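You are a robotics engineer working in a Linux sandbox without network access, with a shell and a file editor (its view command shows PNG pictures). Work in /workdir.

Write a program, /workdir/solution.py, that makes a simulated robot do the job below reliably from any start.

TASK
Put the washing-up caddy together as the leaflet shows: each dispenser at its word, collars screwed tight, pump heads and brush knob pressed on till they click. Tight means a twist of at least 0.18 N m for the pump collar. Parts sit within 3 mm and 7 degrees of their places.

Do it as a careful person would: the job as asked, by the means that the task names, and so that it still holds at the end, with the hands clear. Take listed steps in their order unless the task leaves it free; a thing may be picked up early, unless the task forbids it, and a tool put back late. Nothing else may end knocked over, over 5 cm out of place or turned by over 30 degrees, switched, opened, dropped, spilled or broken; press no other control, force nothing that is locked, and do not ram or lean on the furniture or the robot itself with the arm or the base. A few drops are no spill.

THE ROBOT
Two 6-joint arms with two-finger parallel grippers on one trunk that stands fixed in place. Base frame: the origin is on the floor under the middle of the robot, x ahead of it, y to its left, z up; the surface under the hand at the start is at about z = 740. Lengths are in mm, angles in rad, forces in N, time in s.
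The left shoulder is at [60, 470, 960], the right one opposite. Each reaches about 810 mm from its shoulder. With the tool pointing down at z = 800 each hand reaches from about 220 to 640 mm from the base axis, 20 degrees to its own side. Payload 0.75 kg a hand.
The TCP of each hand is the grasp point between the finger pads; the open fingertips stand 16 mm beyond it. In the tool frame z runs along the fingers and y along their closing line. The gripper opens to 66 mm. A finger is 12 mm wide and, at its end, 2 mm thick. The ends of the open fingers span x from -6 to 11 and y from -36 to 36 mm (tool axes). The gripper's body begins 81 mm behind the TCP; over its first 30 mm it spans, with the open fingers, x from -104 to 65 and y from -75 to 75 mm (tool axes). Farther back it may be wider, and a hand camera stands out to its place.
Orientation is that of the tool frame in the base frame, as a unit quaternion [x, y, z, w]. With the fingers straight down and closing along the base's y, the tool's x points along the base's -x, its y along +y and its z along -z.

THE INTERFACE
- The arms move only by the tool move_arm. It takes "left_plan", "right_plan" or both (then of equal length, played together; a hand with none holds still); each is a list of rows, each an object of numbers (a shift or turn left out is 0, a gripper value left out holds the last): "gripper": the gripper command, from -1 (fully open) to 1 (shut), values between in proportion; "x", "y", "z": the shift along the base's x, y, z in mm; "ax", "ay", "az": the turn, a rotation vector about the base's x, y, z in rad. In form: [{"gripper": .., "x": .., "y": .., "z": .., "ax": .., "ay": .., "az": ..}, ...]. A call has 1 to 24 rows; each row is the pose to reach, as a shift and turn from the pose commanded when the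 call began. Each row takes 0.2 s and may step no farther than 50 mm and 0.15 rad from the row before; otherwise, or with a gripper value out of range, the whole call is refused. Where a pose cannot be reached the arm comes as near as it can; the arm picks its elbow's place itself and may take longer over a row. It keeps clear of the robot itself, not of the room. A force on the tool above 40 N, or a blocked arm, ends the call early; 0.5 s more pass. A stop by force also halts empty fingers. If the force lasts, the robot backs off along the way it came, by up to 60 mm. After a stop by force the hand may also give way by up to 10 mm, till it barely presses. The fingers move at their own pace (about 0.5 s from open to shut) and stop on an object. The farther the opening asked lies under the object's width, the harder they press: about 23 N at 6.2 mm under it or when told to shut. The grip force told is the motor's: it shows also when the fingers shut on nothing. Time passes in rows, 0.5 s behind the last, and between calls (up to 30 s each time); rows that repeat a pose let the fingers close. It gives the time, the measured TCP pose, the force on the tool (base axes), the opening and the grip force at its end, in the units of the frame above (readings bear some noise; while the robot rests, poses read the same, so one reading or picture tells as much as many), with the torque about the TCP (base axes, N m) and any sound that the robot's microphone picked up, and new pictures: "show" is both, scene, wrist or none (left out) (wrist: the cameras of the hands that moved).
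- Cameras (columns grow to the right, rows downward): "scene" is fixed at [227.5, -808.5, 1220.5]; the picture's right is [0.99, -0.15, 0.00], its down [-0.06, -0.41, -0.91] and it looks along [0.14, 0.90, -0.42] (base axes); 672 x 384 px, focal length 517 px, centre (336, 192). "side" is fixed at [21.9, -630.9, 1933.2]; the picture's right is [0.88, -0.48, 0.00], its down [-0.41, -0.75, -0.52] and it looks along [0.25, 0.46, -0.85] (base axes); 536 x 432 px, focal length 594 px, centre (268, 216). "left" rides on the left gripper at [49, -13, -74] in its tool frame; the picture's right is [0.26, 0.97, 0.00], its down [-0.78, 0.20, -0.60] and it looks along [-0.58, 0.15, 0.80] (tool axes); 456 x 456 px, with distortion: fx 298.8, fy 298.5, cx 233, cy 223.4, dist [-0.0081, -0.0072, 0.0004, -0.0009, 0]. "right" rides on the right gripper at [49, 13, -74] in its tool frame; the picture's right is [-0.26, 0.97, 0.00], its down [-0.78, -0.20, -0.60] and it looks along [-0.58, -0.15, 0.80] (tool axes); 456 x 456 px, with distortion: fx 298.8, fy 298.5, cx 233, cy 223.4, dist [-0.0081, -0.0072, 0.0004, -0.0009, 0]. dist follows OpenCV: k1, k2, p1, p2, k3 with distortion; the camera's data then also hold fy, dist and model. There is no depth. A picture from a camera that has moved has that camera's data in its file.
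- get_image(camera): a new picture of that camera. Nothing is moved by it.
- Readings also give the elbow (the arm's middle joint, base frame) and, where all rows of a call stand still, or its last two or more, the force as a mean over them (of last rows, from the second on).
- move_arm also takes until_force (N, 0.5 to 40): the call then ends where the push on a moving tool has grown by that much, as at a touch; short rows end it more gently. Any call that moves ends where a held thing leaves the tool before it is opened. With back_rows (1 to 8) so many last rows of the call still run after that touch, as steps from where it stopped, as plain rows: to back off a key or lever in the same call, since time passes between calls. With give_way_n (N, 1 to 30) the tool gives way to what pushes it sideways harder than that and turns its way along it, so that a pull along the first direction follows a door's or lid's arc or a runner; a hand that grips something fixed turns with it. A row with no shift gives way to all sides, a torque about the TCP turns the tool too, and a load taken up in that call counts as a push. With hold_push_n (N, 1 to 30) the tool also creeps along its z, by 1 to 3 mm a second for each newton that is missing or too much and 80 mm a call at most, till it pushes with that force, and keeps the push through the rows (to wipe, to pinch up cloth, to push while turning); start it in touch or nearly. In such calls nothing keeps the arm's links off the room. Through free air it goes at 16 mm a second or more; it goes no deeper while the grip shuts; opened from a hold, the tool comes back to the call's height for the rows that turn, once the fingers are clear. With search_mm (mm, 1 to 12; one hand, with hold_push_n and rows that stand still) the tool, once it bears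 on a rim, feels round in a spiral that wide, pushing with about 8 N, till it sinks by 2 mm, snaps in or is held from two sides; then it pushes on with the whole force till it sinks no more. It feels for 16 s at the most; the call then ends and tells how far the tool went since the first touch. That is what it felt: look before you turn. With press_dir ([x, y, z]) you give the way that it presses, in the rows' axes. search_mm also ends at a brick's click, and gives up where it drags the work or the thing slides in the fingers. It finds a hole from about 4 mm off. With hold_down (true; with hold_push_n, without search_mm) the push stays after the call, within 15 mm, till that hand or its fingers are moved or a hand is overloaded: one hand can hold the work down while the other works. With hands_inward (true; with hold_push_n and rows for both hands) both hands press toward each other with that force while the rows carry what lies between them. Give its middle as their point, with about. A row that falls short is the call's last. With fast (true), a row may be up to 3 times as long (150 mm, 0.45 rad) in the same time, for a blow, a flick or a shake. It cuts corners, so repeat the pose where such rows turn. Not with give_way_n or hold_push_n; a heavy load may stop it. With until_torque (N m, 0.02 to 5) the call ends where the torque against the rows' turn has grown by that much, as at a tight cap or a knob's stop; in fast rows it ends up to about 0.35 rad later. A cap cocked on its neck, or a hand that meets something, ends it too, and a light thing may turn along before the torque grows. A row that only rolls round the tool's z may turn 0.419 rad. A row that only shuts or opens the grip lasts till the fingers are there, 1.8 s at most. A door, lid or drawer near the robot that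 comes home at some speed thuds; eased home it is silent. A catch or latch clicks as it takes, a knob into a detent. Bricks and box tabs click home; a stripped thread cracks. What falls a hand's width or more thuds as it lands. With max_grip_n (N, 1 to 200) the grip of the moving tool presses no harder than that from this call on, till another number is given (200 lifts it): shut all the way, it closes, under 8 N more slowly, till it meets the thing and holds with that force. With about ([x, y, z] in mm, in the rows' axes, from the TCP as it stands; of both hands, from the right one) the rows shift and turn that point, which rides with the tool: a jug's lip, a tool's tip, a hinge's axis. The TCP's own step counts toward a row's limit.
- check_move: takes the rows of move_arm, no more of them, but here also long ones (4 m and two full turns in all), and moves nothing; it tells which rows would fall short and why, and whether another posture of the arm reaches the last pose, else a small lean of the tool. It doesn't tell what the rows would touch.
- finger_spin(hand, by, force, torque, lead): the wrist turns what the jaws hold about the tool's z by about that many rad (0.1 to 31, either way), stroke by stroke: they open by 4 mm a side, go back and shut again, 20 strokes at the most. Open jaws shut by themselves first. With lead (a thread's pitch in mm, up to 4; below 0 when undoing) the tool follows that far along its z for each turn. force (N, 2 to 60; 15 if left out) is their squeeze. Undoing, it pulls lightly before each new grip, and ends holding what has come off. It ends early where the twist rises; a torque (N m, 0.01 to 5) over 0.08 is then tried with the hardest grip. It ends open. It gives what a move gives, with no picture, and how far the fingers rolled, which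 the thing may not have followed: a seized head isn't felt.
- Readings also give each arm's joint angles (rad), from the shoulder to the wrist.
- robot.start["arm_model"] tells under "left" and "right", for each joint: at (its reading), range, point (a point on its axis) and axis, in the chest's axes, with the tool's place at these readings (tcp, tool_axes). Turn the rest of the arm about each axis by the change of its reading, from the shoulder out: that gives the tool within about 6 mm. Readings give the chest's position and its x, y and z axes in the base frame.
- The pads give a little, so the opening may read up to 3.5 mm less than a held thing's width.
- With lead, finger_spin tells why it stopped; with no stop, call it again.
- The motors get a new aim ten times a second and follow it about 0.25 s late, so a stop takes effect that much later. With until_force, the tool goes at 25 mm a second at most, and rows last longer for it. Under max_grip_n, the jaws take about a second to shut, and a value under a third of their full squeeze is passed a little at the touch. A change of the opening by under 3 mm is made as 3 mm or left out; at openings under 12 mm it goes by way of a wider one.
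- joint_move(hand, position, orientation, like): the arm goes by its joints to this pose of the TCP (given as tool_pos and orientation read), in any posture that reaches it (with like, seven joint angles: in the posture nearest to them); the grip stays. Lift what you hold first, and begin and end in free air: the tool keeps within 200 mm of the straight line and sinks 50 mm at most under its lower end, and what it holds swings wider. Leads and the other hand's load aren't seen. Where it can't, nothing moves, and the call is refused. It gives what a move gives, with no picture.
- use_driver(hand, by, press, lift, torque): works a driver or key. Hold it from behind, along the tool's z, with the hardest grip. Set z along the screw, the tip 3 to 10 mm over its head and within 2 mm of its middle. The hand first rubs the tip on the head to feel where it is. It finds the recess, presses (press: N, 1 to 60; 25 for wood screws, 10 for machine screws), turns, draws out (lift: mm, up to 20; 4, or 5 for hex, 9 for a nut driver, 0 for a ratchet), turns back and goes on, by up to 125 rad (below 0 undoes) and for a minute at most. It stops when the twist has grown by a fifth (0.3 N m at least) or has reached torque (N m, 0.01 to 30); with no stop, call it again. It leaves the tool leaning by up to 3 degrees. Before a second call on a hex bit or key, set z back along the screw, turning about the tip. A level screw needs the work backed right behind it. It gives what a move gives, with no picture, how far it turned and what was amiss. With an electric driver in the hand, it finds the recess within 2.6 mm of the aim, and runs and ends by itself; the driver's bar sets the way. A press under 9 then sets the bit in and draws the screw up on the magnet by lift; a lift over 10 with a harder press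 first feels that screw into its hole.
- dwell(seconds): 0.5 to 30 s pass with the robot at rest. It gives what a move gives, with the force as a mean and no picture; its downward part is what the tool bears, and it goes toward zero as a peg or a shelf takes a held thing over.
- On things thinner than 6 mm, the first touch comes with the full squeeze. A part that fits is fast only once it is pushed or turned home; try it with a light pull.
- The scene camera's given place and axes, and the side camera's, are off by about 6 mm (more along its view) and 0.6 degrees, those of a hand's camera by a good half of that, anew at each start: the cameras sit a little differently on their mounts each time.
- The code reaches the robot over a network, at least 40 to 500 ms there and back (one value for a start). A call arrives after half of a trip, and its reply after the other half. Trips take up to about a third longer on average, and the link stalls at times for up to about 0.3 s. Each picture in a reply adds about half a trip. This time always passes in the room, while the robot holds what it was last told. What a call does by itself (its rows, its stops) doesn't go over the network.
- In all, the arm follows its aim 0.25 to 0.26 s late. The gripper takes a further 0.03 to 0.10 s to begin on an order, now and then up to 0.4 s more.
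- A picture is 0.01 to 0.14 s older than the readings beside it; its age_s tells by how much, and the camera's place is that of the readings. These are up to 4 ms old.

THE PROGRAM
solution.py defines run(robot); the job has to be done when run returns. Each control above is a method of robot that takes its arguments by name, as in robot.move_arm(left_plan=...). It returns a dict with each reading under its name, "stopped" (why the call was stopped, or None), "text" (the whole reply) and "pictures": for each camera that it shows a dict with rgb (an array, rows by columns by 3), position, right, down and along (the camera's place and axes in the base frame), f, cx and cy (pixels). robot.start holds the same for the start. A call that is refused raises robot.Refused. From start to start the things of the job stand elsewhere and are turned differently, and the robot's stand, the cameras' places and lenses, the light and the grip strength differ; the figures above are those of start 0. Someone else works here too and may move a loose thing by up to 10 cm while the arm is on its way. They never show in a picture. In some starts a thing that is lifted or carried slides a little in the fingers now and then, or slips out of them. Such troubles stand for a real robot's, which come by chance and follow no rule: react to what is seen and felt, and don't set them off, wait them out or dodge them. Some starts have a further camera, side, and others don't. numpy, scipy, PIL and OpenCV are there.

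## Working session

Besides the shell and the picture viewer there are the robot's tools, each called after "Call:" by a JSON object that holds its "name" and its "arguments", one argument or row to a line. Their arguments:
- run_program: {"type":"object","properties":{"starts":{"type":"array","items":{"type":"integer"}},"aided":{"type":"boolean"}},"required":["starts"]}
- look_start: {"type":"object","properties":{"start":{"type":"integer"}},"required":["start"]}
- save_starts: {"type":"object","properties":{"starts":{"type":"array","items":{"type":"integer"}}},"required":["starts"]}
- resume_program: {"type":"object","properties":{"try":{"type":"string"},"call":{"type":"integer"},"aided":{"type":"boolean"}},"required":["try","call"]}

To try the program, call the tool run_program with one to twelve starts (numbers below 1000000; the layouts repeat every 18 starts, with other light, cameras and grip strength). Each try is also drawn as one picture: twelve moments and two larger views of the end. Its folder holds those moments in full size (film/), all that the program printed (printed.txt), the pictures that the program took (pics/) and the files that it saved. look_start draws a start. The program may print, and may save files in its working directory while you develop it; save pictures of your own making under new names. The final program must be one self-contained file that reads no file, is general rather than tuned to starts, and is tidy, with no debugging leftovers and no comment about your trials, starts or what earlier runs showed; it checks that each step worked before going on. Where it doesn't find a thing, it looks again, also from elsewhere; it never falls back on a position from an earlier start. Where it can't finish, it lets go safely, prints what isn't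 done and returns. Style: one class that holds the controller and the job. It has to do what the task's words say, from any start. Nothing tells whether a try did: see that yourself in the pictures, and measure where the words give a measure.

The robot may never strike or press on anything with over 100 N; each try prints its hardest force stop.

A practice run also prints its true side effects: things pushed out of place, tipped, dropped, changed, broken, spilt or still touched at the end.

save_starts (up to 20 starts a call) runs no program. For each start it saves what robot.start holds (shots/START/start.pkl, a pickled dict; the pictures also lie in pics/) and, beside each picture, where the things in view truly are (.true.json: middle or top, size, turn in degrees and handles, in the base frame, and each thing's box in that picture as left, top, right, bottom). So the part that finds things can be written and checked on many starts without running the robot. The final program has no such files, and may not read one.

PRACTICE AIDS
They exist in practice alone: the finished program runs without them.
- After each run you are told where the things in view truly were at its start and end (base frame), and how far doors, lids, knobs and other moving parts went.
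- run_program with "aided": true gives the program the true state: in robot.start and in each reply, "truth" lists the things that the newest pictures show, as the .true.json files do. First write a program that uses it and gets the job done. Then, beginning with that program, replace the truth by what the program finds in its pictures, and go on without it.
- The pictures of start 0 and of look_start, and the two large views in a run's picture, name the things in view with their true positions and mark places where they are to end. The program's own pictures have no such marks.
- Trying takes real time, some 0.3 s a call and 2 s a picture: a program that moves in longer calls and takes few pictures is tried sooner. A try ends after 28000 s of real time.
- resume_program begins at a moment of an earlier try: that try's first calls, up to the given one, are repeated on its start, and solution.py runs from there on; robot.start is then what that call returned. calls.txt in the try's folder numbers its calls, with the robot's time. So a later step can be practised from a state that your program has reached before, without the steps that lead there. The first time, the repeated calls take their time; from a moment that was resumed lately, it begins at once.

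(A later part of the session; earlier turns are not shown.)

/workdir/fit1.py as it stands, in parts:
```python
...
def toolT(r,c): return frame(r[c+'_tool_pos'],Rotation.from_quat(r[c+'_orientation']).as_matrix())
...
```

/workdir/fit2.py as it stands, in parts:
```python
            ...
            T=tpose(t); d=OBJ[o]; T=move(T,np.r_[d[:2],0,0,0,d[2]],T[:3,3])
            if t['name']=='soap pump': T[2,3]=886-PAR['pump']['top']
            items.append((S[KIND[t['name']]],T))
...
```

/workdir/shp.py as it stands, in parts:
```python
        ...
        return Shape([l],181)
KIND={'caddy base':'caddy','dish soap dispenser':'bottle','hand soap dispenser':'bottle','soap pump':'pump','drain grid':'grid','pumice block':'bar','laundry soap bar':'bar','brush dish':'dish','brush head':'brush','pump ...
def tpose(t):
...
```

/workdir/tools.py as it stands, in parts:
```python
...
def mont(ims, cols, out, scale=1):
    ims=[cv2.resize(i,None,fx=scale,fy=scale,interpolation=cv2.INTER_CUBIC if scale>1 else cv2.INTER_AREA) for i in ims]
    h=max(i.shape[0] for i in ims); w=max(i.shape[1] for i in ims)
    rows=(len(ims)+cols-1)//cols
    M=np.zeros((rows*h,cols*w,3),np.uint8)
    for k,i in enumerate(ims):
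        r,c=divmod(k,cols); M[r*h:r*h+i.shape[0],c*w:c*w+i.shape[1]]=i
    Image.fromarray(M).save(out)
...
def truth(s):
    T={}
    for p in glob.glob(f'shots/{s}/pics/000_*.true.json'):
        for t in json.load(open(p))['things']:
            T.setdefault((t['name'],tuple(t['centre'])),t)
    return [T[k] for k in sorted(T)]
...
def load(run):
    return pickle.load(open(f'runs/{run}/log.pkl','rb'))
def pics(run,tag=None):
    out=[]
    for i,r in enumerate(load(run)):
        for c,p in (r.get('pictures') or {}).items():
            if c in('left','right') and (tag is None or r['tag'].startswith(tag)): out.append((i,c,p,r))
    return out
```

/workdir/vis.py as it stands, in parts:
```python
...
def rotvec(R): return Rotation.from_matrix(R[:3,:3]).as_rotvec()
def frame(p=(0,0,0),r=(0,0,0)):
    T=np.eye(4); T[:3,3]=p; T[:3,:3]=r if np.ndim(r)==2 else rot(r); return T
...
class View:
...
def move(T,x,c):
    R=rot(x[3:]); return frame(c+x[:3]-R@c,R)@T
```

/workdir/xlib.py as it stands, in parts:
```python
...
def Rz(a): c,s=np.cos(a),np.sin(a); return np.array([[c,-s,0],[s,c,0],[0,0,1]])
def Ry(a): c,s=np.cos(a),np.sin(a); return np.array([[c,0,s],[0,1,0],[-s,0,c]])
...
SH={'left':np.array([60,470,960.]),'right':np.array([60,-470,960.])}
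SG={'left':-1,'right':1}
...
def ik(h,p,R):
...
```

View /workdir/v/a.png

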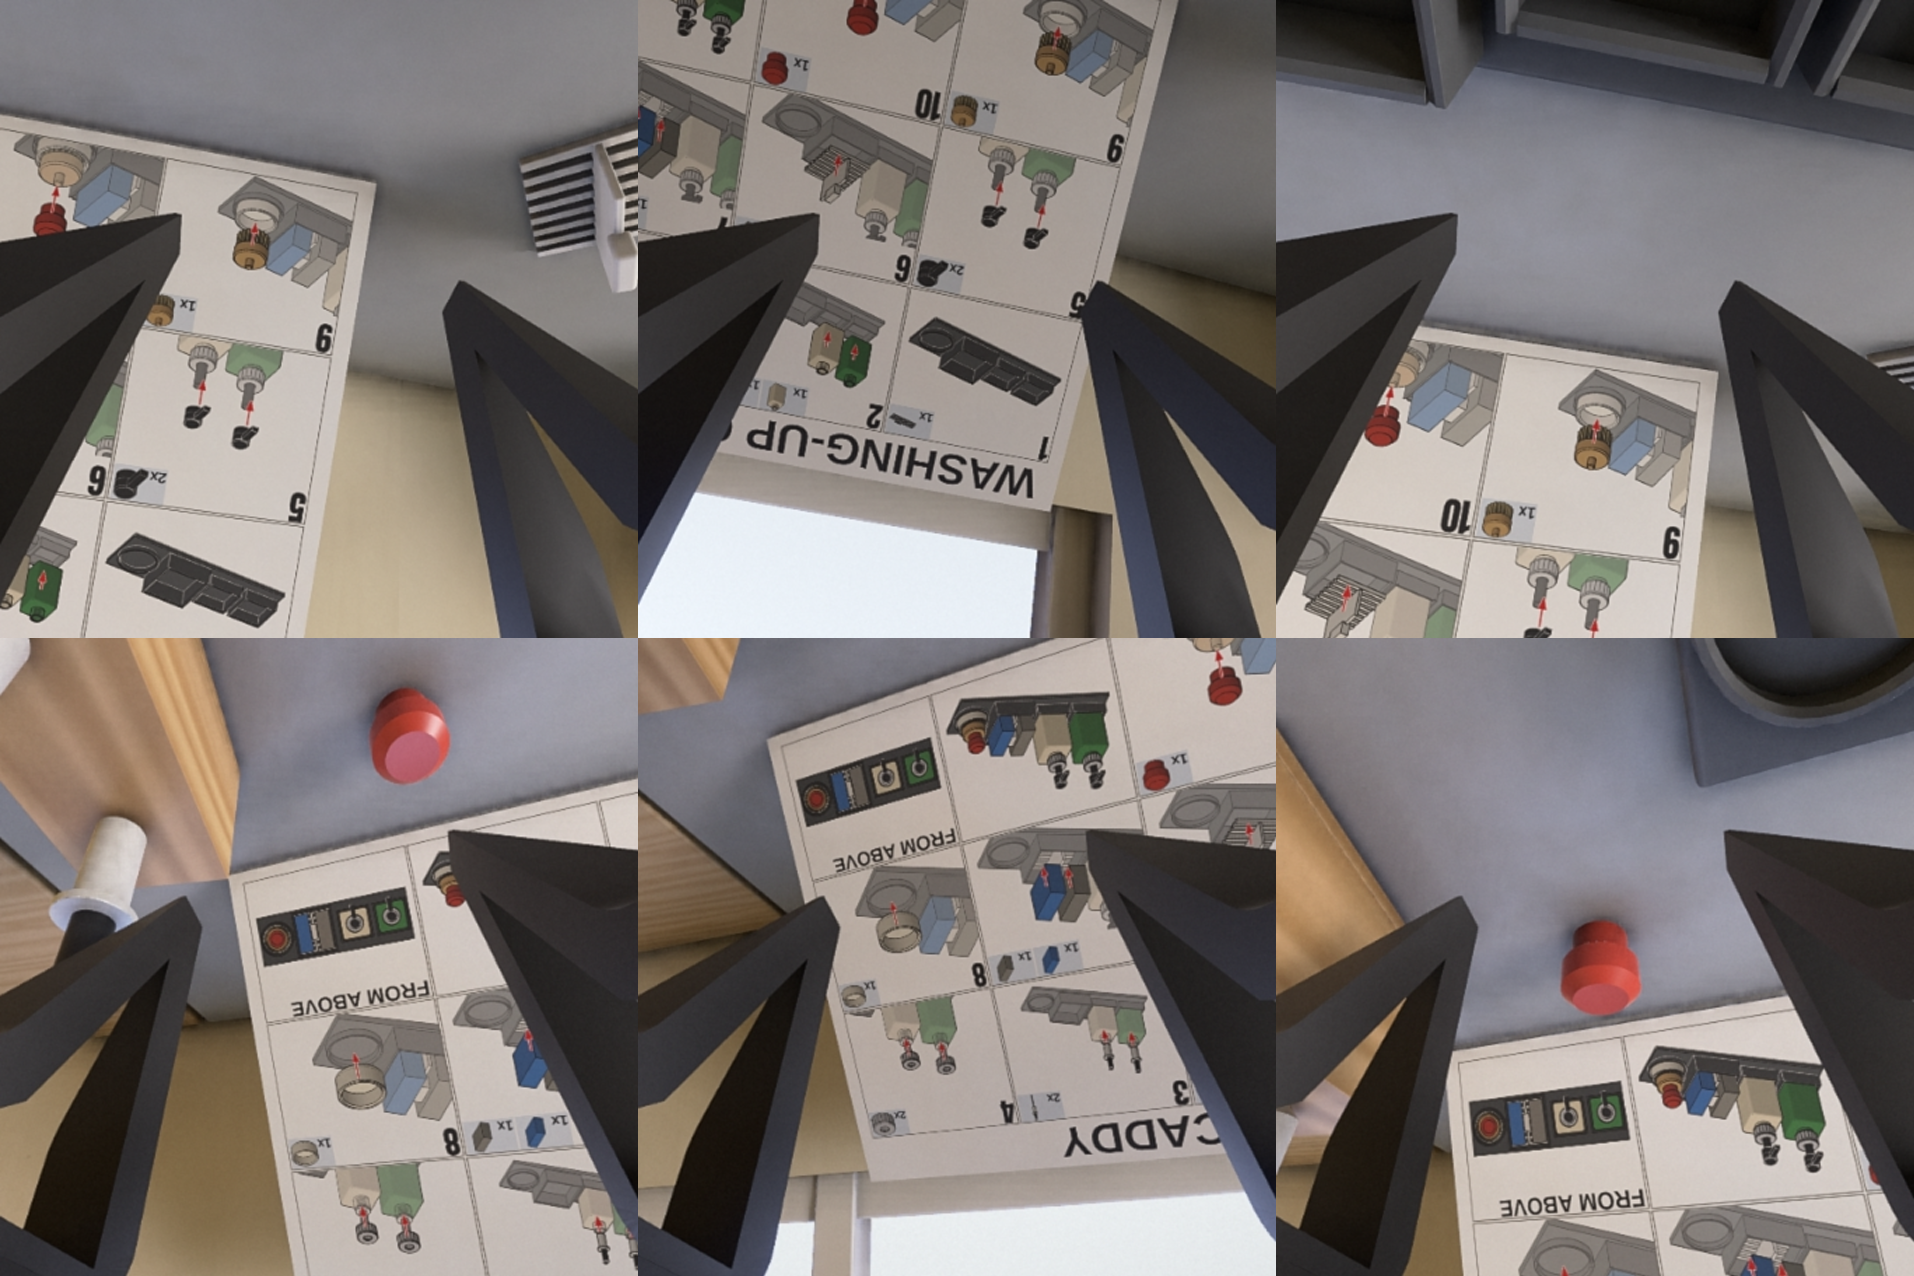

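```bash
cd /workdir && cat > fit3.py <<'E'
from fit1 import *
from xlib import ik,Rz,Ry,SH,SG
from scipy.optimize import least_squares
np.set_printoptions(suppress=True,linewidth=200,precision=2)
def chain(h,q):
    s=SG[h]
    R1=Rz(s*q[0]); R2=R1@Ry(q[1]); e=SH[h]+R2@[59.55,0,300]; R3=R2@Ry(q[2]); w=e+R3@[0,0,300]
    R4=R3@Rz(s*q[3]); R5=R4@Ry(q[4]); R=R5@Rz(s*q[5]); p=w+R[:,2]*199.8
    A=np.array([[0,0,s],R1[:,1],R1[:,1],s*R3[:,2],R4[:,1],s*R[:,2]]); P=np.array([SH[h],SH[h],e,w,w,w])
    return frame(p,R),A,P
def grav(h,q):
    T,A,P=chain(h,q); e,w=P[2],P[3]
    M=[(0.8,SH[h]+(e-SH[h])*0.65,2),(0.7,e+(w-e)*0.6,3),(0.7,w+T[:3,2]*95+T[:3,0]*8,6)]
    tau=np.zeros(6)
    for m,c,n in M: tau[:n]+=(np.cross(c-P[:n],[0,0,-9.81*m])*A[:n]).sum(1)/1000
    return tau
D={}
for run in ['005_start7','005_start12','005_start17','005_start8']:
    P=pics(run); CAM=pickle.load(open(f'v/cam_{run}.pkl','rb')); L=load(run)
    for k,(i,c,p,r) in enumerate(P):
        if k in CAM and CAM[k][1]>0.45 and CAM[k][2]>120 and r['tag'][:4] not in('fing','star'):
            Tt=toolT(r,c); q=ik(c,Tt[:3,3],Tt[:3,:3]); qr=np.array(r[c+'_joint angles'])[[0,1,3,4,5,6]]
            q=q+np.round((qr-q)/2/np.pi)*2*np.pi
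            assert abs(q-qr).max()<0.02,(q,qr)
            qp=np.array(L[i-1][c+'_joint angles'])[[0,1,3,4,5,6]]
            D.setdefault((run,c),[]).append(dict(k=k,q=q,M=inv(Tt)@View(p).T,T=CAM[k][0],C=CAM[k][3],tau=grav(c,q),dir=np.tanh((q-qp)/0.01),cmd=r['cmd'][c]-q,tag=r['tag']))
pickle.dump(D,open('v/kin.pkl','wb'))
def pred(h,d,x,use):
    dq=x[:6]+use[0]*x[18:24]*d['tau']+use[1]*x[24:30]*np.tanh(d['tau']/0.05)+use[2]*x[30:36]*d['dir']
    T=chain(h,d['q']+dq)[0]; T=move(T,x[12:18]*use[3],SH[h])
    return T@d['M']@tw(x[6:12])
def err(T,d): return np.r_[T[:3,3]-d['T'][:3,3],rotvec(T@inv(d['T']))]
pr=np.r_[[.05]*6,[3]*3,[.01]*3,[3]*3,[.01]*3,[.05]*6,[.02]*6,[.02]*6]
if __name__=='__main__':
  for use in [(0,0,0,0),(1,0,0,0),(1,0,0,1),(1,1,0,0),(1,1,1,0),(1,1,1,1)]:
    print(use)
    for (run,h),ds in D.items():
        W=[np.linalg.cholesky(np.linalg.inv(d['C']+np.diag(np.r_[[.3]*3,[.001]*3]**2))).T for d in ds]
        f=lambda x:np.r_[np.concatenate([w@err(pred(h,d,x*pr,use),d) for d,w in zip(ds,W)]),x]
        s=least_squares(f,np.zeros(36),loss='soft_l1'); x=s.x*pr
        E=np.array([err(pred(h,d,x,use),d) for d in ds])
        print(run[9:],h[0],len(ds),round(s.cost),np.median(abs(E),0)*[1,1,1,1e3,1e3,1e3],'off',(x[:6]*1e3).round(),'m',x[6:9].round(1),(x[9:12]*1e3).round(),'k',(x[18:24]*1e3).round(1),'bl',(x[24:30]*1e3).round(),'dir',(x[30:]*1e3).round())
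E
python3 fit3.py
```

```text
(0, 0, 0, 0)
7 l 30 212 [1.06 1.01 0.73 3.91 2.56 1.06] off [ 21.  10. -10. -59.  16. -28.] m [-1.7  1.6 -2.9] [-4.  2.  1.] k [0. 0. 0. 0. 0. 0.] bl [0. 0. 0. 0. 0. 0.] dir [0. 0. 0. 0. 0. 0.]
7 r 41 387 [1.15 2.   0.65 3.57 4.39 1.29] off [-24.  20. -18.  33.  47.  15.] m [0.6 5.  0.6] [5. 5. 2.] k [0. 0. 0. 0. 0. 0.] bl [0. 0. 0. 0. 0. 0.] dir [0. 0. 0. 0. 0. 0.]
12 l 31 345 [1.08 2.38 1.33 2.77 4.76 1.6 ] off [-13.  25. -33.  -6.  58. -32.] m [-2.5  1.4 -0.9] [6. 1. 5.] k [0. 0. 0. 0. 0. 0.] bl [0. 0. 0. 0. 0. 0.] dir [0. 0. 0. 0. 0. 0.]
12 r 39 194 [0.45 0.42 0.5  1.44 2.7  1.65] off [  6.   8.  -6. -16.  10.   9.] m [-3.4  0.9  4.1] [9. 1. 3.] k [0. 0. 0. 0. 0. 0.] bl [0. 0. 0. 0. 0. 0.] dir [0. 0. 0. 0. 0. 0.]
17 l 39 434 [0.96 1.27 1.5  3.19 4.23 2.15] off [ 10. -11.  11. -20. -27. -18.] m [-0.3  1.  -5.5] [-2.  3. -0.] k [0. 0. 0. 0. 0. 0.] bl [0. 0. 0. 0. 0. 0.] dir [0. 0. 0. 0. 0. 0.]
17 r 27 486 [1.19 3.16 1.84 6.22 5.92 2.63] off [ -1. -31.  34.  59. -67.  46.] m [ 1.3 -2.6  7. ] [-3.  2.  1.] k [0. 0. 0. 0. 0. 0.] bl [0. 0. 0. 0. 0. 0.] dir [0. 0. 0. 0. 0. 0.]
8 l 30 353 [1.1  1.61 1.38 2.83 4.   2.32] off [ -9.  11. -21.  -4.  39.  40.] m [-0.1  4.6  9.2] [ 4. -6. -3.] k [0. 0. 0. 0. 0. 0.] bl [0. 0. 0. 0. 0. 0.] dir [0. 0. 0. 0. 0. 0.]
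8 r 37 311 [0.84 0.83 1.53 2.81 3.39 1.62] off [ -3.  -5.   7.  25. -12. -20.] m [-2.4  0.4 -0.3] [2. 2. 1.] k [0. 0. 0. 0. 0. 0.] bl [0. 0. 0. 0. 0. 0.] dir [0. 0. 0. 0. 0. 0.]
(1, 0, 0, 0)
7 l 30 204 [1.23 0.83 0.67 3.49 2.68 1.16] off [ 21.  12.  -8. -60.  18. -27.] m [-1.5  1.2 -2.8] [-4.  2.  1.] k [ 0.  -0.3 -1.3 -8.1 11.2 -5.9] bl [0. 0. 0. 0. 0. 0.] dir [0. 0. 0. 0. 0. 0.]
7 r 41 370 [0.99 1.91 0.61 3.37 3.86 1.43] off [-24.  33. -23.  32.  47.  15.] m [ 0.7  5.6 -0.8] [4. 5. 3.] k [  0.   -1.3   1.  -23.3 -12.7  -6. ] bl [0. 0. 0. 0. 0. 0.] dir [0. 0. 0. 0. 0. 0.]
12 l 31 307 [1.14 2.04 0.92 4.11 4.52 1.54] off [-12.  43. -35.  -7.  60. -32.] m [-2.3  1.9 -2.2] [4. 0. 3.] k [ -0.   -1.8  -0.9 -16.4  -2.7 -14.5] bl [0. 0. 0. 0. 0. 0.] dir [0. 0. 0. 0. 0. 0.]
12 r 39 189 [0.52 0.5  0.47 1.98 2.01 1.92] off [  6.  12.  -7. -16.   9.   9.] m [-3.5  1.3  3.5] [8. 1. 3.] k [  0.   -0.4   0.1  -8.8 -11.7  -4.9] bl [0. 0. 0. 0. 0. 0.] dir [0. 0. 0. 0. 0. 0.]
17 l 39 391 [1.13 0.89 1.06 3.63 4.95 2.07] off [ 10. -20.   2. -20. -29. -17.] m [-0.4  0.8 -4.8] [-1.  3.  1.] k [ 0.   0.8  4.1 22.8 19.7  0.1] bl [0. 0. 0. 0. 0. 0.] dir [0. 0. 0. 0. 0. 0.]
17 r 27 415 [1.37 2.57 1.26 4.34 7.08 2.26] off [ -1. -50.  22.  61. -70.  48.] m [ 1.7 -2.3  7.9] [0. 2. 2.] k [ 0.   2.1  5.9 76.   2.9 -4.5] bl [0. 0. 0. 0. 0. 0.] dir [0. 0. 0. 0. 0. 0.]
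8 l 30 333 [0.97 1.71 1.12 2.31 2.69 2.19] off [ -9.  25. -39.  -5.  38.  40.] m [-0.3  5.1  8.3] [ 3. -6. -5.] k [ 0.  -1.7  5.7  6.9  9.1 -6.7] bl [0. 0. 0. 0. 0. 0.] dir [0. 0. 0. 0. 0. 0.]
8 r 37 280 [0.8  0.71 1.41 2.49 4.   1.53] off [ -2.  -4.  -4.  25. -16. -19.] m [-2.3  1.4 -0.9] [1. 3. 2.] k [  0.   -0.1   5.   17.7 -10.   -6. ] bl [0. 0. 0. 0. 0. 0.] dir [0. 0. 0. 0. 0. 0.]
(1, 0, 0, 1)
7 l 30 165 [0.44 0.57 0.56 2.53 1.5  1.09] off [ 18. -16.   2. -59.  18. -28.] m [-0.9  1.2 -4. ] [-7. -2.  1.] k [ 0.   0.6  0.1 -1.2  3.4 -1.9] bl [0. 0. 0. 0. 0. 0.] dir [0. 0. 0. 0. 0. 0.]
7 r 41 168 [0.46 0.44 0.6  2.26 2.84 1.38] off [ -8. -16.   4.  33.  46.  29.] m [1.  2.4 1.8] [4. 3. 3.] k [  0.    1.    0.1 -11.1  -3.1  -9.6] bl [0. 0. 0. 0. 0. 0.] dir [0. 0. 0. 0. 0. 0.]
12 l 31 131 [0.52 0.44 0.72 1.96 2.68 1.42] off [ -0.  -1.  -5.  -6.  59. -21.] m [-2.9 -2.2 -1.7] [ 0. -0.  2.] k [ -0.    0.4  -0.3  -4.5   4.8 -10.2] bl [0. 0. 0. 0. 0. 0.] dir [0. 0. 0. 0. 0. 0.]
12 r 39 178 [0.41 0.54 0.46 1.64 2.31 1.69] off [  5.  -0.  -4. -16.  11.   9.] m [-3.7 -0.2  4.3] [6. 2. 4.] k [ 0.  -0.1  0.2 -7.6 -7.  -5.5] bl [0. 0. 0. 0. 0. 0.] dir [0. 0. 0. 0. 0. 0.]
17 l 39 338 [0.78 0.5  1.12 3.5  3.43 1.63] off [  6. -22.   1. -20. -28. -18.] m [-0.1  1.3 -4.3] [-1.  2.  3.] k [ 0.   0.8  1.9 20.8 21.  -1.2] bl [0. 0. 0. 0. 0. 0.] dir [0. 0. 0. 0. 0. 0.]
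17 r 27 218 [0.71 0.62 1.15 2.75 2.33 1.96] off [-17.  -7. -14.  55. -64.  33.] m [2.3 0.3 8.3] [ 4. -1.  0.] k [-0.   0.1  2.8 26.6  5.  -3.9] bl [0. 0. 0. 0. 0. 0.] dir [0. 0. 0. 0. 0. 0.]
8 l 30 217 [0.43 0.72 0.98 1.91 3.61 2.34] off [  3.   3. -24.  -5.  32.  50.] m [-0.7  1.  10.6] [ 1. -4. -4.] k [-0.  -0.5  7.2 14.5 26.6 -3.5] bl [0. 0. 0. 0. 0. 0.] dir [0. 0. 0. 0. 0. 0.]
8 r 37 216 [0.43 0.31 0.89 1.41 2.46 1.51] off [ -4.  -1. -10.  22. -19. -21.] m [-1.5 -0.   1.7] [ 2. -0. -0.] k [-0.  -0.1  4.6 14.2  3.7 -0. ] bl [0. 0. 0. 0. 0. 0.] dir [0. 0. 0. 0. 0. 0.]
(1, 1, 0, 0)
7 l 30 203 [1.22 0.85 0.66 3.44 2.72 1.1 ] off [ 21.  10.  -7. -60.  18. -27.] m [-1.5  1.2 -2.8] [-4.  1.  1.] k [ 0.  -0.3 -1.2 -8.9  9.1 -3.7] bl [ -0.   2.  -1.   0.   0. -15.] dir [0. 0. 0. 0. 0. 0.]
7 r 41 363 [0.91 1.83 0.56 3.49 3.94 1.49] off [-24.  27. -19.  32.  47.  14.] m [ 0.7  5.4 -0.6] [4. 6. 3.] k [ -0.   -1.2   0.7 -72.3  17.   -4.1] bl [  0.   4.  -3.   5.  -3. -17.] dir [0. 0. 0. 0. 0. 0.]
12 l 31 300 [1.26 1.88 0.95 3.38 4.57 1.45] off [-12.  37. -29.  -7.  60. -34.] m [-2.2  1.7 -1.9] [4. 0. 3.] k [ -0.   -1.7  -1.8 -14.   23.1  -6.2] bl [  -0.    5.   -4.    0.   -3. -100.] dir [0. 0. 0. 0. 0. 0.]
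12 r 39 187 [0.56 0.49 0.49 2.18 2.23 1.8 ] off [  6.  10.  -5. -16.   9.   9.] m [-3.5  1.3  3.6] [8. 1. 3.] k [-0.  -0.3 -0.2 11.3 -0.1 -4.1] bl [ -0.   2.  -1.  -2.  -1. -17.] dir [0. 0. 0. 0. 0. 0.]
17 l 39 390 [1.13 1.03 1.09 3.68 4.42 2.24] off [  9. -17.   2. -20. -30. -17.] m [-0.4  1.  -4.9] [-1.  3.  1.] k [-0.   0.8  4.   0.8 34.9  0.2] bl [ 0. -3.  0.  2. -2.  1.] dir [0. 0. 0. 0. 0. 0.]
17 r 27 410 [1.2  2.6  1.17 4.73 7.57 2.34] off [ -1. -42.  15.  61. -70.  47.] m [ 1.8 -2.1  7.9] [-0.  2.  2.] k [ -0.    1.9   7.3 160.3 -26.1  -4. ] bl [ -0.  -5.   2.  -8.   4. -16.] dir [0. 0. 0. 0. 0. 0.]
8 l 30 325 [0.98 1.73 1.19 2.07 2.41 2.48] off [ -9.  20. -30.  -5.  39.  39.] m [-0.2  4.6  8.7] [ 3. -6. -4.] k [  0.   -1.6   3.9 -36.1  62.8  -5.8] bl [ -0.   3.  -4.   4.  -6. -45.] dir [0. 0. 0. 0. 0. 0.]
8 r 37 279 [0.8  0.67 1.41 2.2  3.99 1.58] off [ -2.  -4.  -3.  25. -16. -20.] m [-2.3  1.3 -0.8] [1. 3. 2.] k [-0.  -0.   4.9  1.  -5.6 -4.7] bl [  0.  -1.  -1.   2.  -0. -23.] dir [0. 0. 0. 0. 0. 0.]
(1, 1, 1, 0)
7 l 30 199 [1.19 0.85 0.66 3.3  2.43 1.02] off [ 21.  10.  -3. -60.  18. -27.] m [-1.5  1.1 -2.7] [-4.  1.  0.] k [ -0.   -0.2  -2.7 -21.2  11.   -1.8] bl [-0.  2. -1.  1.  0. -6.] dir [-0. -0. -1. -1. -0. -1.]
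7 r 41 358 [1.03 1.69 0.59 3.43 3.95 1.25] off [-24.  25. -12.  32.  47.  14.] m [ 0.7  5.  -0.3] [5. 5. 3.] k [  0.   -0.8  -2.2 -74.2  19.7  -3.8] bl [ -0.   4.  -2.   6.  -3. -15.] dir [ 0. -1. -1.  1. -1. -0.]
12 l 31 277 [1.19 2.19 0.55 3.98 4.36 1.54] off [-12.  36. -19.  -7.  61. -32.] m [-1.9  0.9 -1.4] [ 4. -1.  2.] k [  0.   -1.5  -5.6 -10.8  19.2  -4.7] bl [  0.   5.  -3.   2.  -2. -22.] dir [-1. -1. -3.  1. -4. -2.]
12 r 39 185 [0.57 0.48 0.44 2.14 2.03 1.59] off [  6.  10.  -4. -16.  10.  10.] m [-3.5  1.3  3.7] [8. 1. 3.] k [ 0.  -0.3 -0.6  3.1  2.7 -2.7] bl [-0.  2. -1. -1. -2. -9.] dir [-0. -0. -0. -1. -0. -1.]
17 l 39 374 [1.04 1.03 0.91 4.29 4.49 1.98] off [ 10. -18.   9. -20. -27. -17.] m [-0.6  0.6 -4.9] [-0.  2.  0.] k [-0.   1.3  1.3 16.1 65.   0.3] bl [ 0. -3.  1.  1. -4.  1.] dir [-1. -2. -1. -0.  2.  0.]
17 r 27 365 [0.96 2.32 0.99 3.32 5.81 2.85] off [ -3. -53.  43.  62. -69.  47.] m [ 1.8 -2.9  8.9] [-0.  3.  2.] k [  0.    3.1  -1.8 158.  -26.9   1. ] bl [-0. -6.  5. -6.  3.  3.] dir [-2. -1. -4. -2. -2. -5.]
8 l 30 279 [1.1  1.46 1.04 1.91 3.4  2.38] off [-9. 18. -7. -6. 39. 40.] m [-0.3  4.   9.2] [ 3. -7. -5.] k [ 0.  -0.9 -4.7 -3.6 82.1 -2.5] bl [ 0.  3. -1.  5. -8. -9.] dir [-3. -3. -5.  0. -4. -4.]
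8 r 37 244 [0.84 0.61 1.24 2.66 3.92 1.59] off [ -3.  -7.   8.  26. -16. -20.] m [-2.3  1.1 -0.9] [2. 2. 2.] k [ -0.    0.7   0.4   0.2 -14.9  -4.8] bl [  0.  -1.   1.   2.   2. -24.] dir [-2. -2. -3. -0. -1. -1.]
(1, 1, 1, 1)
7 l 30 161 [0.4  0.59 0.52 2.49 1.63 1.03] off [ 17. -14.   6. -60.  18. -28.] m [-0.9  0.8 -3.5] [-7. -2.  1.] k [-0.   0.7 -1.6 13.   9.3 -1.1] bl [-0. -2.  1. -1. -0. -4.] dir [ 0. -0. -1. -0. -0. -0.]
7 r 41 164 [0.45 0.38 0.54 2.09 2.81 1.  ] off [ -7. -16.   8.  32.  47.  29.] m [1.  2.3 2. ] [4. 3. 3.] k [ 0.   1.3 -1.5 -7.5 14.2 -5.5] bl [  0.  -2.   1.   0.  -1. -36.] dir [-0. -0. -0.  0.  0. -0.]
12 l 31 123 [0.58 0.5  0.69 2.44 3.09 1.37] off [ -1.  -2.   2.  -6.  59. -21.] m [-2.9 -2.4 -1.3] [-0. -1.  2.] k [ 0.   0.7 -2.8  0.4 20.8 -5. ] bl [  0.  -0.   0.  -0.  -1. -26.] dir [ 0. -1. -1. -1. -0. -1.]
12 r 39 174 [0.39 0.54 0.4  1.69 2.2  1.36] off [  5.  -1.  -1. -16.  11.   9.] m [-3.7 -0.1  4.3] [6. 2. 4.] k [ 0.   0.  -0.7  8.7  5.8 -3.2] bl [ -0.  -0.  -0.  -1.  -1. -12.] dir [-0. -0. -0. -1. -0. -1.]
17 l 39 305 [0.72 0.63 1.15 2.85 3.2  1.76] off [  6. -21.  13. -22. -25. -18.] m [-0.2  1.1 -4.3] [-0.  2.  3.] k [ 0.   1.7 -3.3 34.2 84.8 -0.1] bl [ 0. -3.  2. -1. -6. -0.] dir [-1. -3. -2. -0.  1. -0.]
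17 r 27 168 [0.8  0.8  0.76 2.54 2.29 1.01] off [-16.  -6.   4.  54. -65.  33.] m [2.  0.7 7.6] [ 5. -1.  0.] k [ 0.   0.8 -3.7 79.1  1.  -0.5] bl [-0. -1.  1. -4. -1. -1.] dir [-3. -1. -5.  0. -3. -2.]
8 l 30 186 [0.54 0.73 0.98 2.81 3.03 2.28] off [ 2. -1. -7. -6. 34. 49.] m [-0.8  1.3 10.3] [-0. -4. -4.] k [-0.   0.   1.7 -6.2 68.1 -1.6] bl [ 0. -0. -1.  3. -5. -5.] dir [-2. -2. -2. -1. -2. -3.]
8 r 37 181 [0.55 0.46 0.94 1.14 2.67 1.61] off [ -4.  -1.   1.  23. -20. -20.] m [-1.3 -0.5  2. ] [ 1. -0. -0.] k [ 0.   0.2  1.2 -2.1 -8.2 -1.9] bl [-0. -0.  0.  2.  1. -6.] dir [-2. -1. -3. -1. -2. -0.]
```

```bash
cd /workdir && cat > fit4.py <<'E'
from fit3 import *
pr=np.r_[[.05]*6,[4]*3,[.01]*3,[20]*3,[.02]*3,[.002,.002,.002,.02,.02,.001],[.004]*6,[.004]*6]
for use in [(0,0,0,1),(1,0,0,1),(0,0,1,1),(1,1,1,1)]:
    print(use)
    for (run,h),ds in D.items():
        W=[np.linalg.cholesky(np.linalg.inv(d['C']+np.diag(np.r_[[.3]*3,[.001]*3]**2))).T for d in ds]
        f=lambda x:np.r_[np.concatenate([w@err(pred(h,d,x*pr,use),d) for d,w in zip(ds,W)]),x]
        s=least_squares(f,np.zeros(36),loss='soft_l1'); x=s.x*pr
        E=np.array([err(pred(h,d,x,use),d) for d in ds])
        print(run[9:],h[0],round(s.cost),np.median(abs(E),0)*[1,1,1,1e3,1e3,1e3],'off',(x[:6]*1e3).round(),'m',x[6:9].round(1),(x[9:12]*1e3).round(),'B',x[12:15].round(),(x[15:18]*1e3).round(),*(['k',(x[18:24]*1e3).round(1)]*use[0]),*(['bl',(x[24:30]*1e3).round()]*use[1]),*(['dir',(x[30:]*1e3).round(1)]*use[2]))
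E
python3 fit4.py
```

```text
(0, 0, 0, 1)
7 l 168 [0.55 0.53 0.55 2.41 2.08 1.1 ] off [ 16.  -7.  -1. -59.  17. -28.] m [-1.   1.2 -4. ] [-7. -1.  0.] B [ 2. -3. -1.] [ 9.  5. -2.]
7 r 176 [0.47 0.55 0.64 3.43 2.5  1.2 ] off [-8. -1. -0. 34. 45. 28.] m [1.1 1.7 2.5] [3. 3. 3.] B [10. -3.  2.] [-3.  6. -1.]
12 l 129 [0.54 0.41 0.66 2.2  3.19 1.54] off [ -1.   5.  -7.  -5.  58. -21.] m [-2.9 -2.1 -1.6] [-0. -0.  1.] B [11. -1.  0.] [ 4. -1.  0.]
12 r 178 [0.41 0.58 0.46 1.74 2.61 1.51] off [  4.  -2.  -3. -15.  11.  10.] m [-3.7 -0.8  5. ] [6. 2. 3.] B [1. 1. 2.] [-6.  6.  1.]
17 l 354 [0.84 0.73 1.1  2.63 3.25 1.92] off [  5. -11.   0. -20. -25. -18.] m [-0.3  3.1 -6.3] [-1.  2.  4.] B [-3.  1. -1.] [ 2.  8. -1.]
17 r 219 [0.72 0.6  1.49 1.9  2.57 2.03] off [-16.  -4. -11.  54. -62.  31.] m [2.3 1.  7.5] [ 5. -1.  0.] B [-15.  -3.   2.] [ 2. 13. -2.]
8 l 232 [0.57 0.74 1.71 1.71 3.28 2.27] off [ 2. -2. -7. -6. 38. 50.] m [-0.8  2.5  8.9] [ 1. -3. -4.] B [8. 1. 1.] [-0.  6. -0.]
8 r 238 [0.51 0.31 1.16 1.18 2.2  1.79] off [ -4.  -6.  -3.  23. -12. -21.] m [-1.4  0.7  0.8] [ 2. -0. -1.] B [-3. -2.  2.] [-1. 13. -1.]
(1, 0, 0, 1)
7 l 163 [0.42 0.54 0.58 2.58 1.37 1.09] off [ 16. -18.   2. -59.  18. -28.] m [-1.   1.5 -4.4] [-7. -1.  1.] B [ 2. -4. -3.] [10.  7. -2.] k [-0.   0.7  0.  -3.1  1.1 -0. ]
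7 r 165 [0.45 0.45 0.6  2.25 2.82 1.36] off [ -7. -16.   4.  33.  46.  29.] m [1.1 2.3 1.9] [4. 3. 3.] B [11. -3.  0.] [-5.  9. -1.] k [  0.    1.    0.1 -10.1  -2.7  -0. ]
12 l 128 [0.54 0.41 0.7  1.98 2.66 1.45] off [ -0.  -1.  -5.  -5.  59. -21.] m [-2.9 -2.2 -1.7] [-0. -0.  2.] B [11. -1. -1.] [4. 1. 0.] k [-0.   0.5 -0.3 -4.4  4.4 -0. ]
12 r 177 [0.4  0.55 0.46 1.68 2.37 1.66] off [  4.  -1.  -4. -16.  10.  10.] m [-3.7 -0.4  4.5] [6. 3. 3.] B [1. 1. 2.] [-6.  6.  1.] k [ 0.  -0.1  0.2 -6.4 -5.9 -0. ]
17 l 338 [0.78 0.52 1.11 3.58 3.31 1.73] off [  5. -22.   2. -20. -28. -18.] m [-0.1  1.5 -4.5] [-1.  2.  3.] B [-2.  0.  1.] [ 3. 10. -1.] k [-0.   0.8  1.7 17.7 19.4 -0. ]
17 r 214 [0.79 0.61 1.25 2.86 2.27 1.88] off [-15.  -7. -13.  54. -64.  32.] m [2.3 0.2 8.4] [ 4. -1.  0.] B [-14.  -3.   3.] [ 3. 12. -2.] k [-0.   0.2  2.  23.4  5.3 -0. ]
8 l 216 [0.44 0.7  1.09 1.87 3.66 2.33] off [  3.   2. -22.  -5.  32.  50.] m [-0.7  0.9 10.7] [ 1. -4. -4.] B [8. 1. 5.] [ 1.  5. -0.] k [-0.  -0.4  6.4 12.1 26.2 -0. ]
8 r 216 [0.44 0.31 0.88 1.38 2.48 1.52] off [ -4.  -1. -10.  22. -19. -21.] m [-1.5 -0.2  1.8] [ 2. -0. -0.] B [-2. -1.  5.] [ 3. 11. -1.] k [-0.  -0.1  4.5 13.6  4.7  0. ]
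(0, 0, 1, 1)
7 l 163 [0.48 0.56 0.47 2.76 1.85 1.08] off [ 16.  -7.   1. -59.  16. -28.] m [-0.9  0.8 -3.6] [-7. -2.  0.] B [ 2. -4. -0.] [ 9.  5. -2.] dir [ 0.3  0.2 -0.8 -0.3 -0.3  0.1]
7 r 172 [0.43 0.52 0.63 3.35 2.42 1.08] off [-7. -1.  1. 34. 45. 28.] m [1.2 1.6 2.5] [3. 3. 3.] B [10. -3.  2.] [-3.  6. -1.] dir [-0.1 -0.3 -0.7 -0.1 -0.2 -0.3]
12 l 125 [0.54 0.44 0.68 2.4  2.81 1.31] off [ -1.   6.  -7.  -5.  57. -22.] m [-2.9 -2.1 -1.5] [-1. -1.  1.] B [11. -1.  1.] [ 4. -1.  0.] dir [-0.1 -0.  -0.7 -0.8 -0.4 -0.9]
12 r 176 [0.45 0.56 0.43 1.94 2.49 1.38] off [  4.  -2.  -3. -15.  11.  10.] m [-3.8 -0.8  4.9] [6. 3. 3.] B [1. 1. 2.] [-6.  6.  1.] dir [-0.3 -0.3 -0.2 -0.5  0.  -1. ]
17 l 327 [0.78 0.67 0.89 2.84 3.31 2.04] off [  5.  -5.   3. -21. -31. -18.] m [-0.2  2.2 -5.5] [-2.  1.  3.] B [-4.  0.  2.] [ 2.  8. -1.] dir [-1.3 -2.4 -2.4 -0.6 -2.3  0.2]
17 r 174 [0.7  0.67 0.64 2.69 2.8  1.24] off [-15.  -4.  -6.  54. -67.  32.] m [1.9 0.8 7.6] [ 5. -1.  1.] B [-15.  -3.   3.] [ 2. 12. -2.] dir [-2.8 -0.2 -4.  -0.8 -2.8 -1.7]
8 l 196 [0.49 0.66 1.13 2.47 3.17 2.25] off [ 2. -2. -5. -6. 36. 49.] m [-0.9  2.6  8.6] [ 0. -4. -4.] B [8. 1. 1.] [ 1.  7. -0.] dir [-1.8 -2.2 -2.8 -0.6 -3.2 -2.6]
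8 r 185 [0.57 0.47 0.85 1.13 2.58 1.6 ] off [ -3.   0.   2.  22. -19. -20.] m [-1.3 -0.1  1.6] [ 1. -0. -0.] B [-3. -2.  5.] [ 2. 11. -1.] dir [-1.6 -1.5 -3.4 -1.1 -2.2  0.1]
(1, 1, 1, 1)
7 l 159 [0.38 0.54 0.54 2.49 1.44 1.05] off [ 16. -18.   6. -59.  18. -28.] m [-1.   1.2 -4. ] [-7. -1.  1.] B [ 2. -4. -2.] [10.  7. -2.] k [-0.   0.7 -1.1  3.1  4.  -0. ] bl [-0. -0.  0. -1. -0. -0.] dir [ 0.3 -0.1 -0.6 -0.1 -0.1 -0.1]
7 r 162 [0.46 0.37 0.57 2.06 2.91 0.97] off [ -7. -17.   8.  32.  46.  29.] m [1.  2.3 1.9] [4. 3. 3.] B [11. -3. -0.] [-5.  9. -1.] k [-0.   1.2 -1.1 -6.4 10.7 -0. ] bl [ 0. -0.  0. -0. -1. -1.] dir [-0.  -0.3 -0.4 -0.   0.3 -0.6]
12 l 121 [0.53 0.49 0.68 2.28 3.02 1.43] off [ -1.  -2.   1.  -6.  59. -21.] m [-2.9 -2.3 -1.4] [-0. -0.  2.] B [11. -1. -0.] [4. 1. 0.] k [-0.   0.7 -2.2  0.1 15.8 -0. ] bl [ 0. -0.  0. -0. -1. -1.] dir [-0.  -0.5 -0.9 -0.5 -0.2 -1. ]
12 r 174 [0.43 0.54 0.39 1.77 2.27 1.35] off [  5.  -2.  -2. -16.  11.  10.] m [-3.8 -0.2  4.3] [6. 3. 4.] B [1. 1. 1.] [-6.  6.  1.] k [ 0.  -0.  -0.5  3.6  4.5 -0. ] bl [ 0. -0. -0. -1. -1. -0.] dir [-0.4 -0.3 -0.2 -0.6 -0.1 -0.9]
17 l 308 [0.74 0.61 1.15 2.89 3.17 1.9 ] off [  5. -22.  13. -22. -27. -18.] m [-0.2  1.2 -4.4] [-1.  2.  3.] B [-3.  0.  1.] [ 2. 10. -1.] k [-0.   1.5 -2.3  9.5 72.3 -0. ] bl [ 0. -0.  0.  0. -5. -0.] dir [-1.4 -3.  -2.1 -0.5  0.7 -0.4]
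17 r 166 [0.89 0.77 0.75 2.73 2.26 1.04] off [-15.  -6.   3.  55. -66.  32.] m [2.  0.4 8. ] [ 5. -1.  0.] B [-14.  -3.   3.] [ 5. 10. -2.] k [-0.   0.6 -2.8 43.4  0.4  0. ] bl [-0. -0.  0. -1. -1.  0.] dir [-2.6 -0.5 -4.6 -0.1 -3.  -2.2]
8 l 186 [0.54 0.74 0.97 2.82 2.96 2.33] off [ 2. -1. -8. -6. 34. 49.] m [-0.8  1.1 10.4] [-0. -4. -4.] B [8. 1. 4.] [ 1.  6. -0.] k [-0.   0.1  1.5  2.7 62.1 -0. ] bl [ 0. -0. -0.  2. -4. -0.] dir [-2.  -2.1 -2.4 -0.9 -2.3 -3.2]
8 r 180 [0.57 0.46 0.91 1.12 2.66 1.73] off [ -3.  -1.   1.  23. -20. -20.] m [-1.3 -0.8  2.3] [ 1. -0. -0.] B [-2. -2.  6.] [ 3. 11. -1.] k [-0.   0.1  1.2  1.  -4.5 -0. ] bl [-0. -0.  0.  2.  1. -0.] dir [-1.6 -1.4 -3.1 -1.1 -2.1 -0.2]
```

```bash
cd /workdir && cat > lay.py <<'E'
from tools import *
ims=[]
COL={'brush dish':(200,200,200),'brush head':(200,150,60),'brush knob':(220,0,0),'caddy base':(60,60,60),'dish soap dispenser':(0,160,0),'drain grid':(150,0,200),'hand soap dispenser':(220,200,120),'laundry soap bar':(40,90,230),'pumice block':(130,130,130),'pump block':(160,100,30),'pump collar':(0,200,200),'pump head':(0,0,0),'soap pump':(255,255,255)}
k=0.58
def px(x,y): return (int((540-y)*k),int((740-x)*k))
for s in range(18):
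    im=np.full((int(540*k),int(1040*k),3),250,np.uint8)
    for sy in(470,-470):
        cv2.circle(im,px(60,sy),int(575*k),(255,150,150),1); cv2.circle(im,px(60,sy),int(745*k),(150,150,255),1)
    for t in sorted(truth(s),key=lambda t:t['name']=='soap pump'):
        c=np.array(t['centre'][:2]);a=np.radians(t['yaw']);R=np.array([[np.cos(a),-np.sin(a)],[np.sin(a),np.cos(a)]])
        P=[px(*(c+R@(np.array(t['size'][:2])/2*q))) for q in[(1,1),(1,-1),(-1,-1),(-1,1)]]
        if t['name'] in COL: cv2.fillPoly(im,[np.array(P)],COL[t['name']])
        else: cv2.polylines(im,[np.array(P)],True,(255,0,255))
        if t['name']=='caddy base':
            for x in(-107,-41): cv2.circle(im,px(*(c+R@[x,0])),5,(255,255,0),-1)
    cv2.putText(im,str(s),(5,25),0,0.9,(0,0,0),2); im[-1]=0; im[:,-1]=0; ims.append(im)
mont(ims,3,'v/a.png')
E
python3 lay.py
```

```text
(no output)
```

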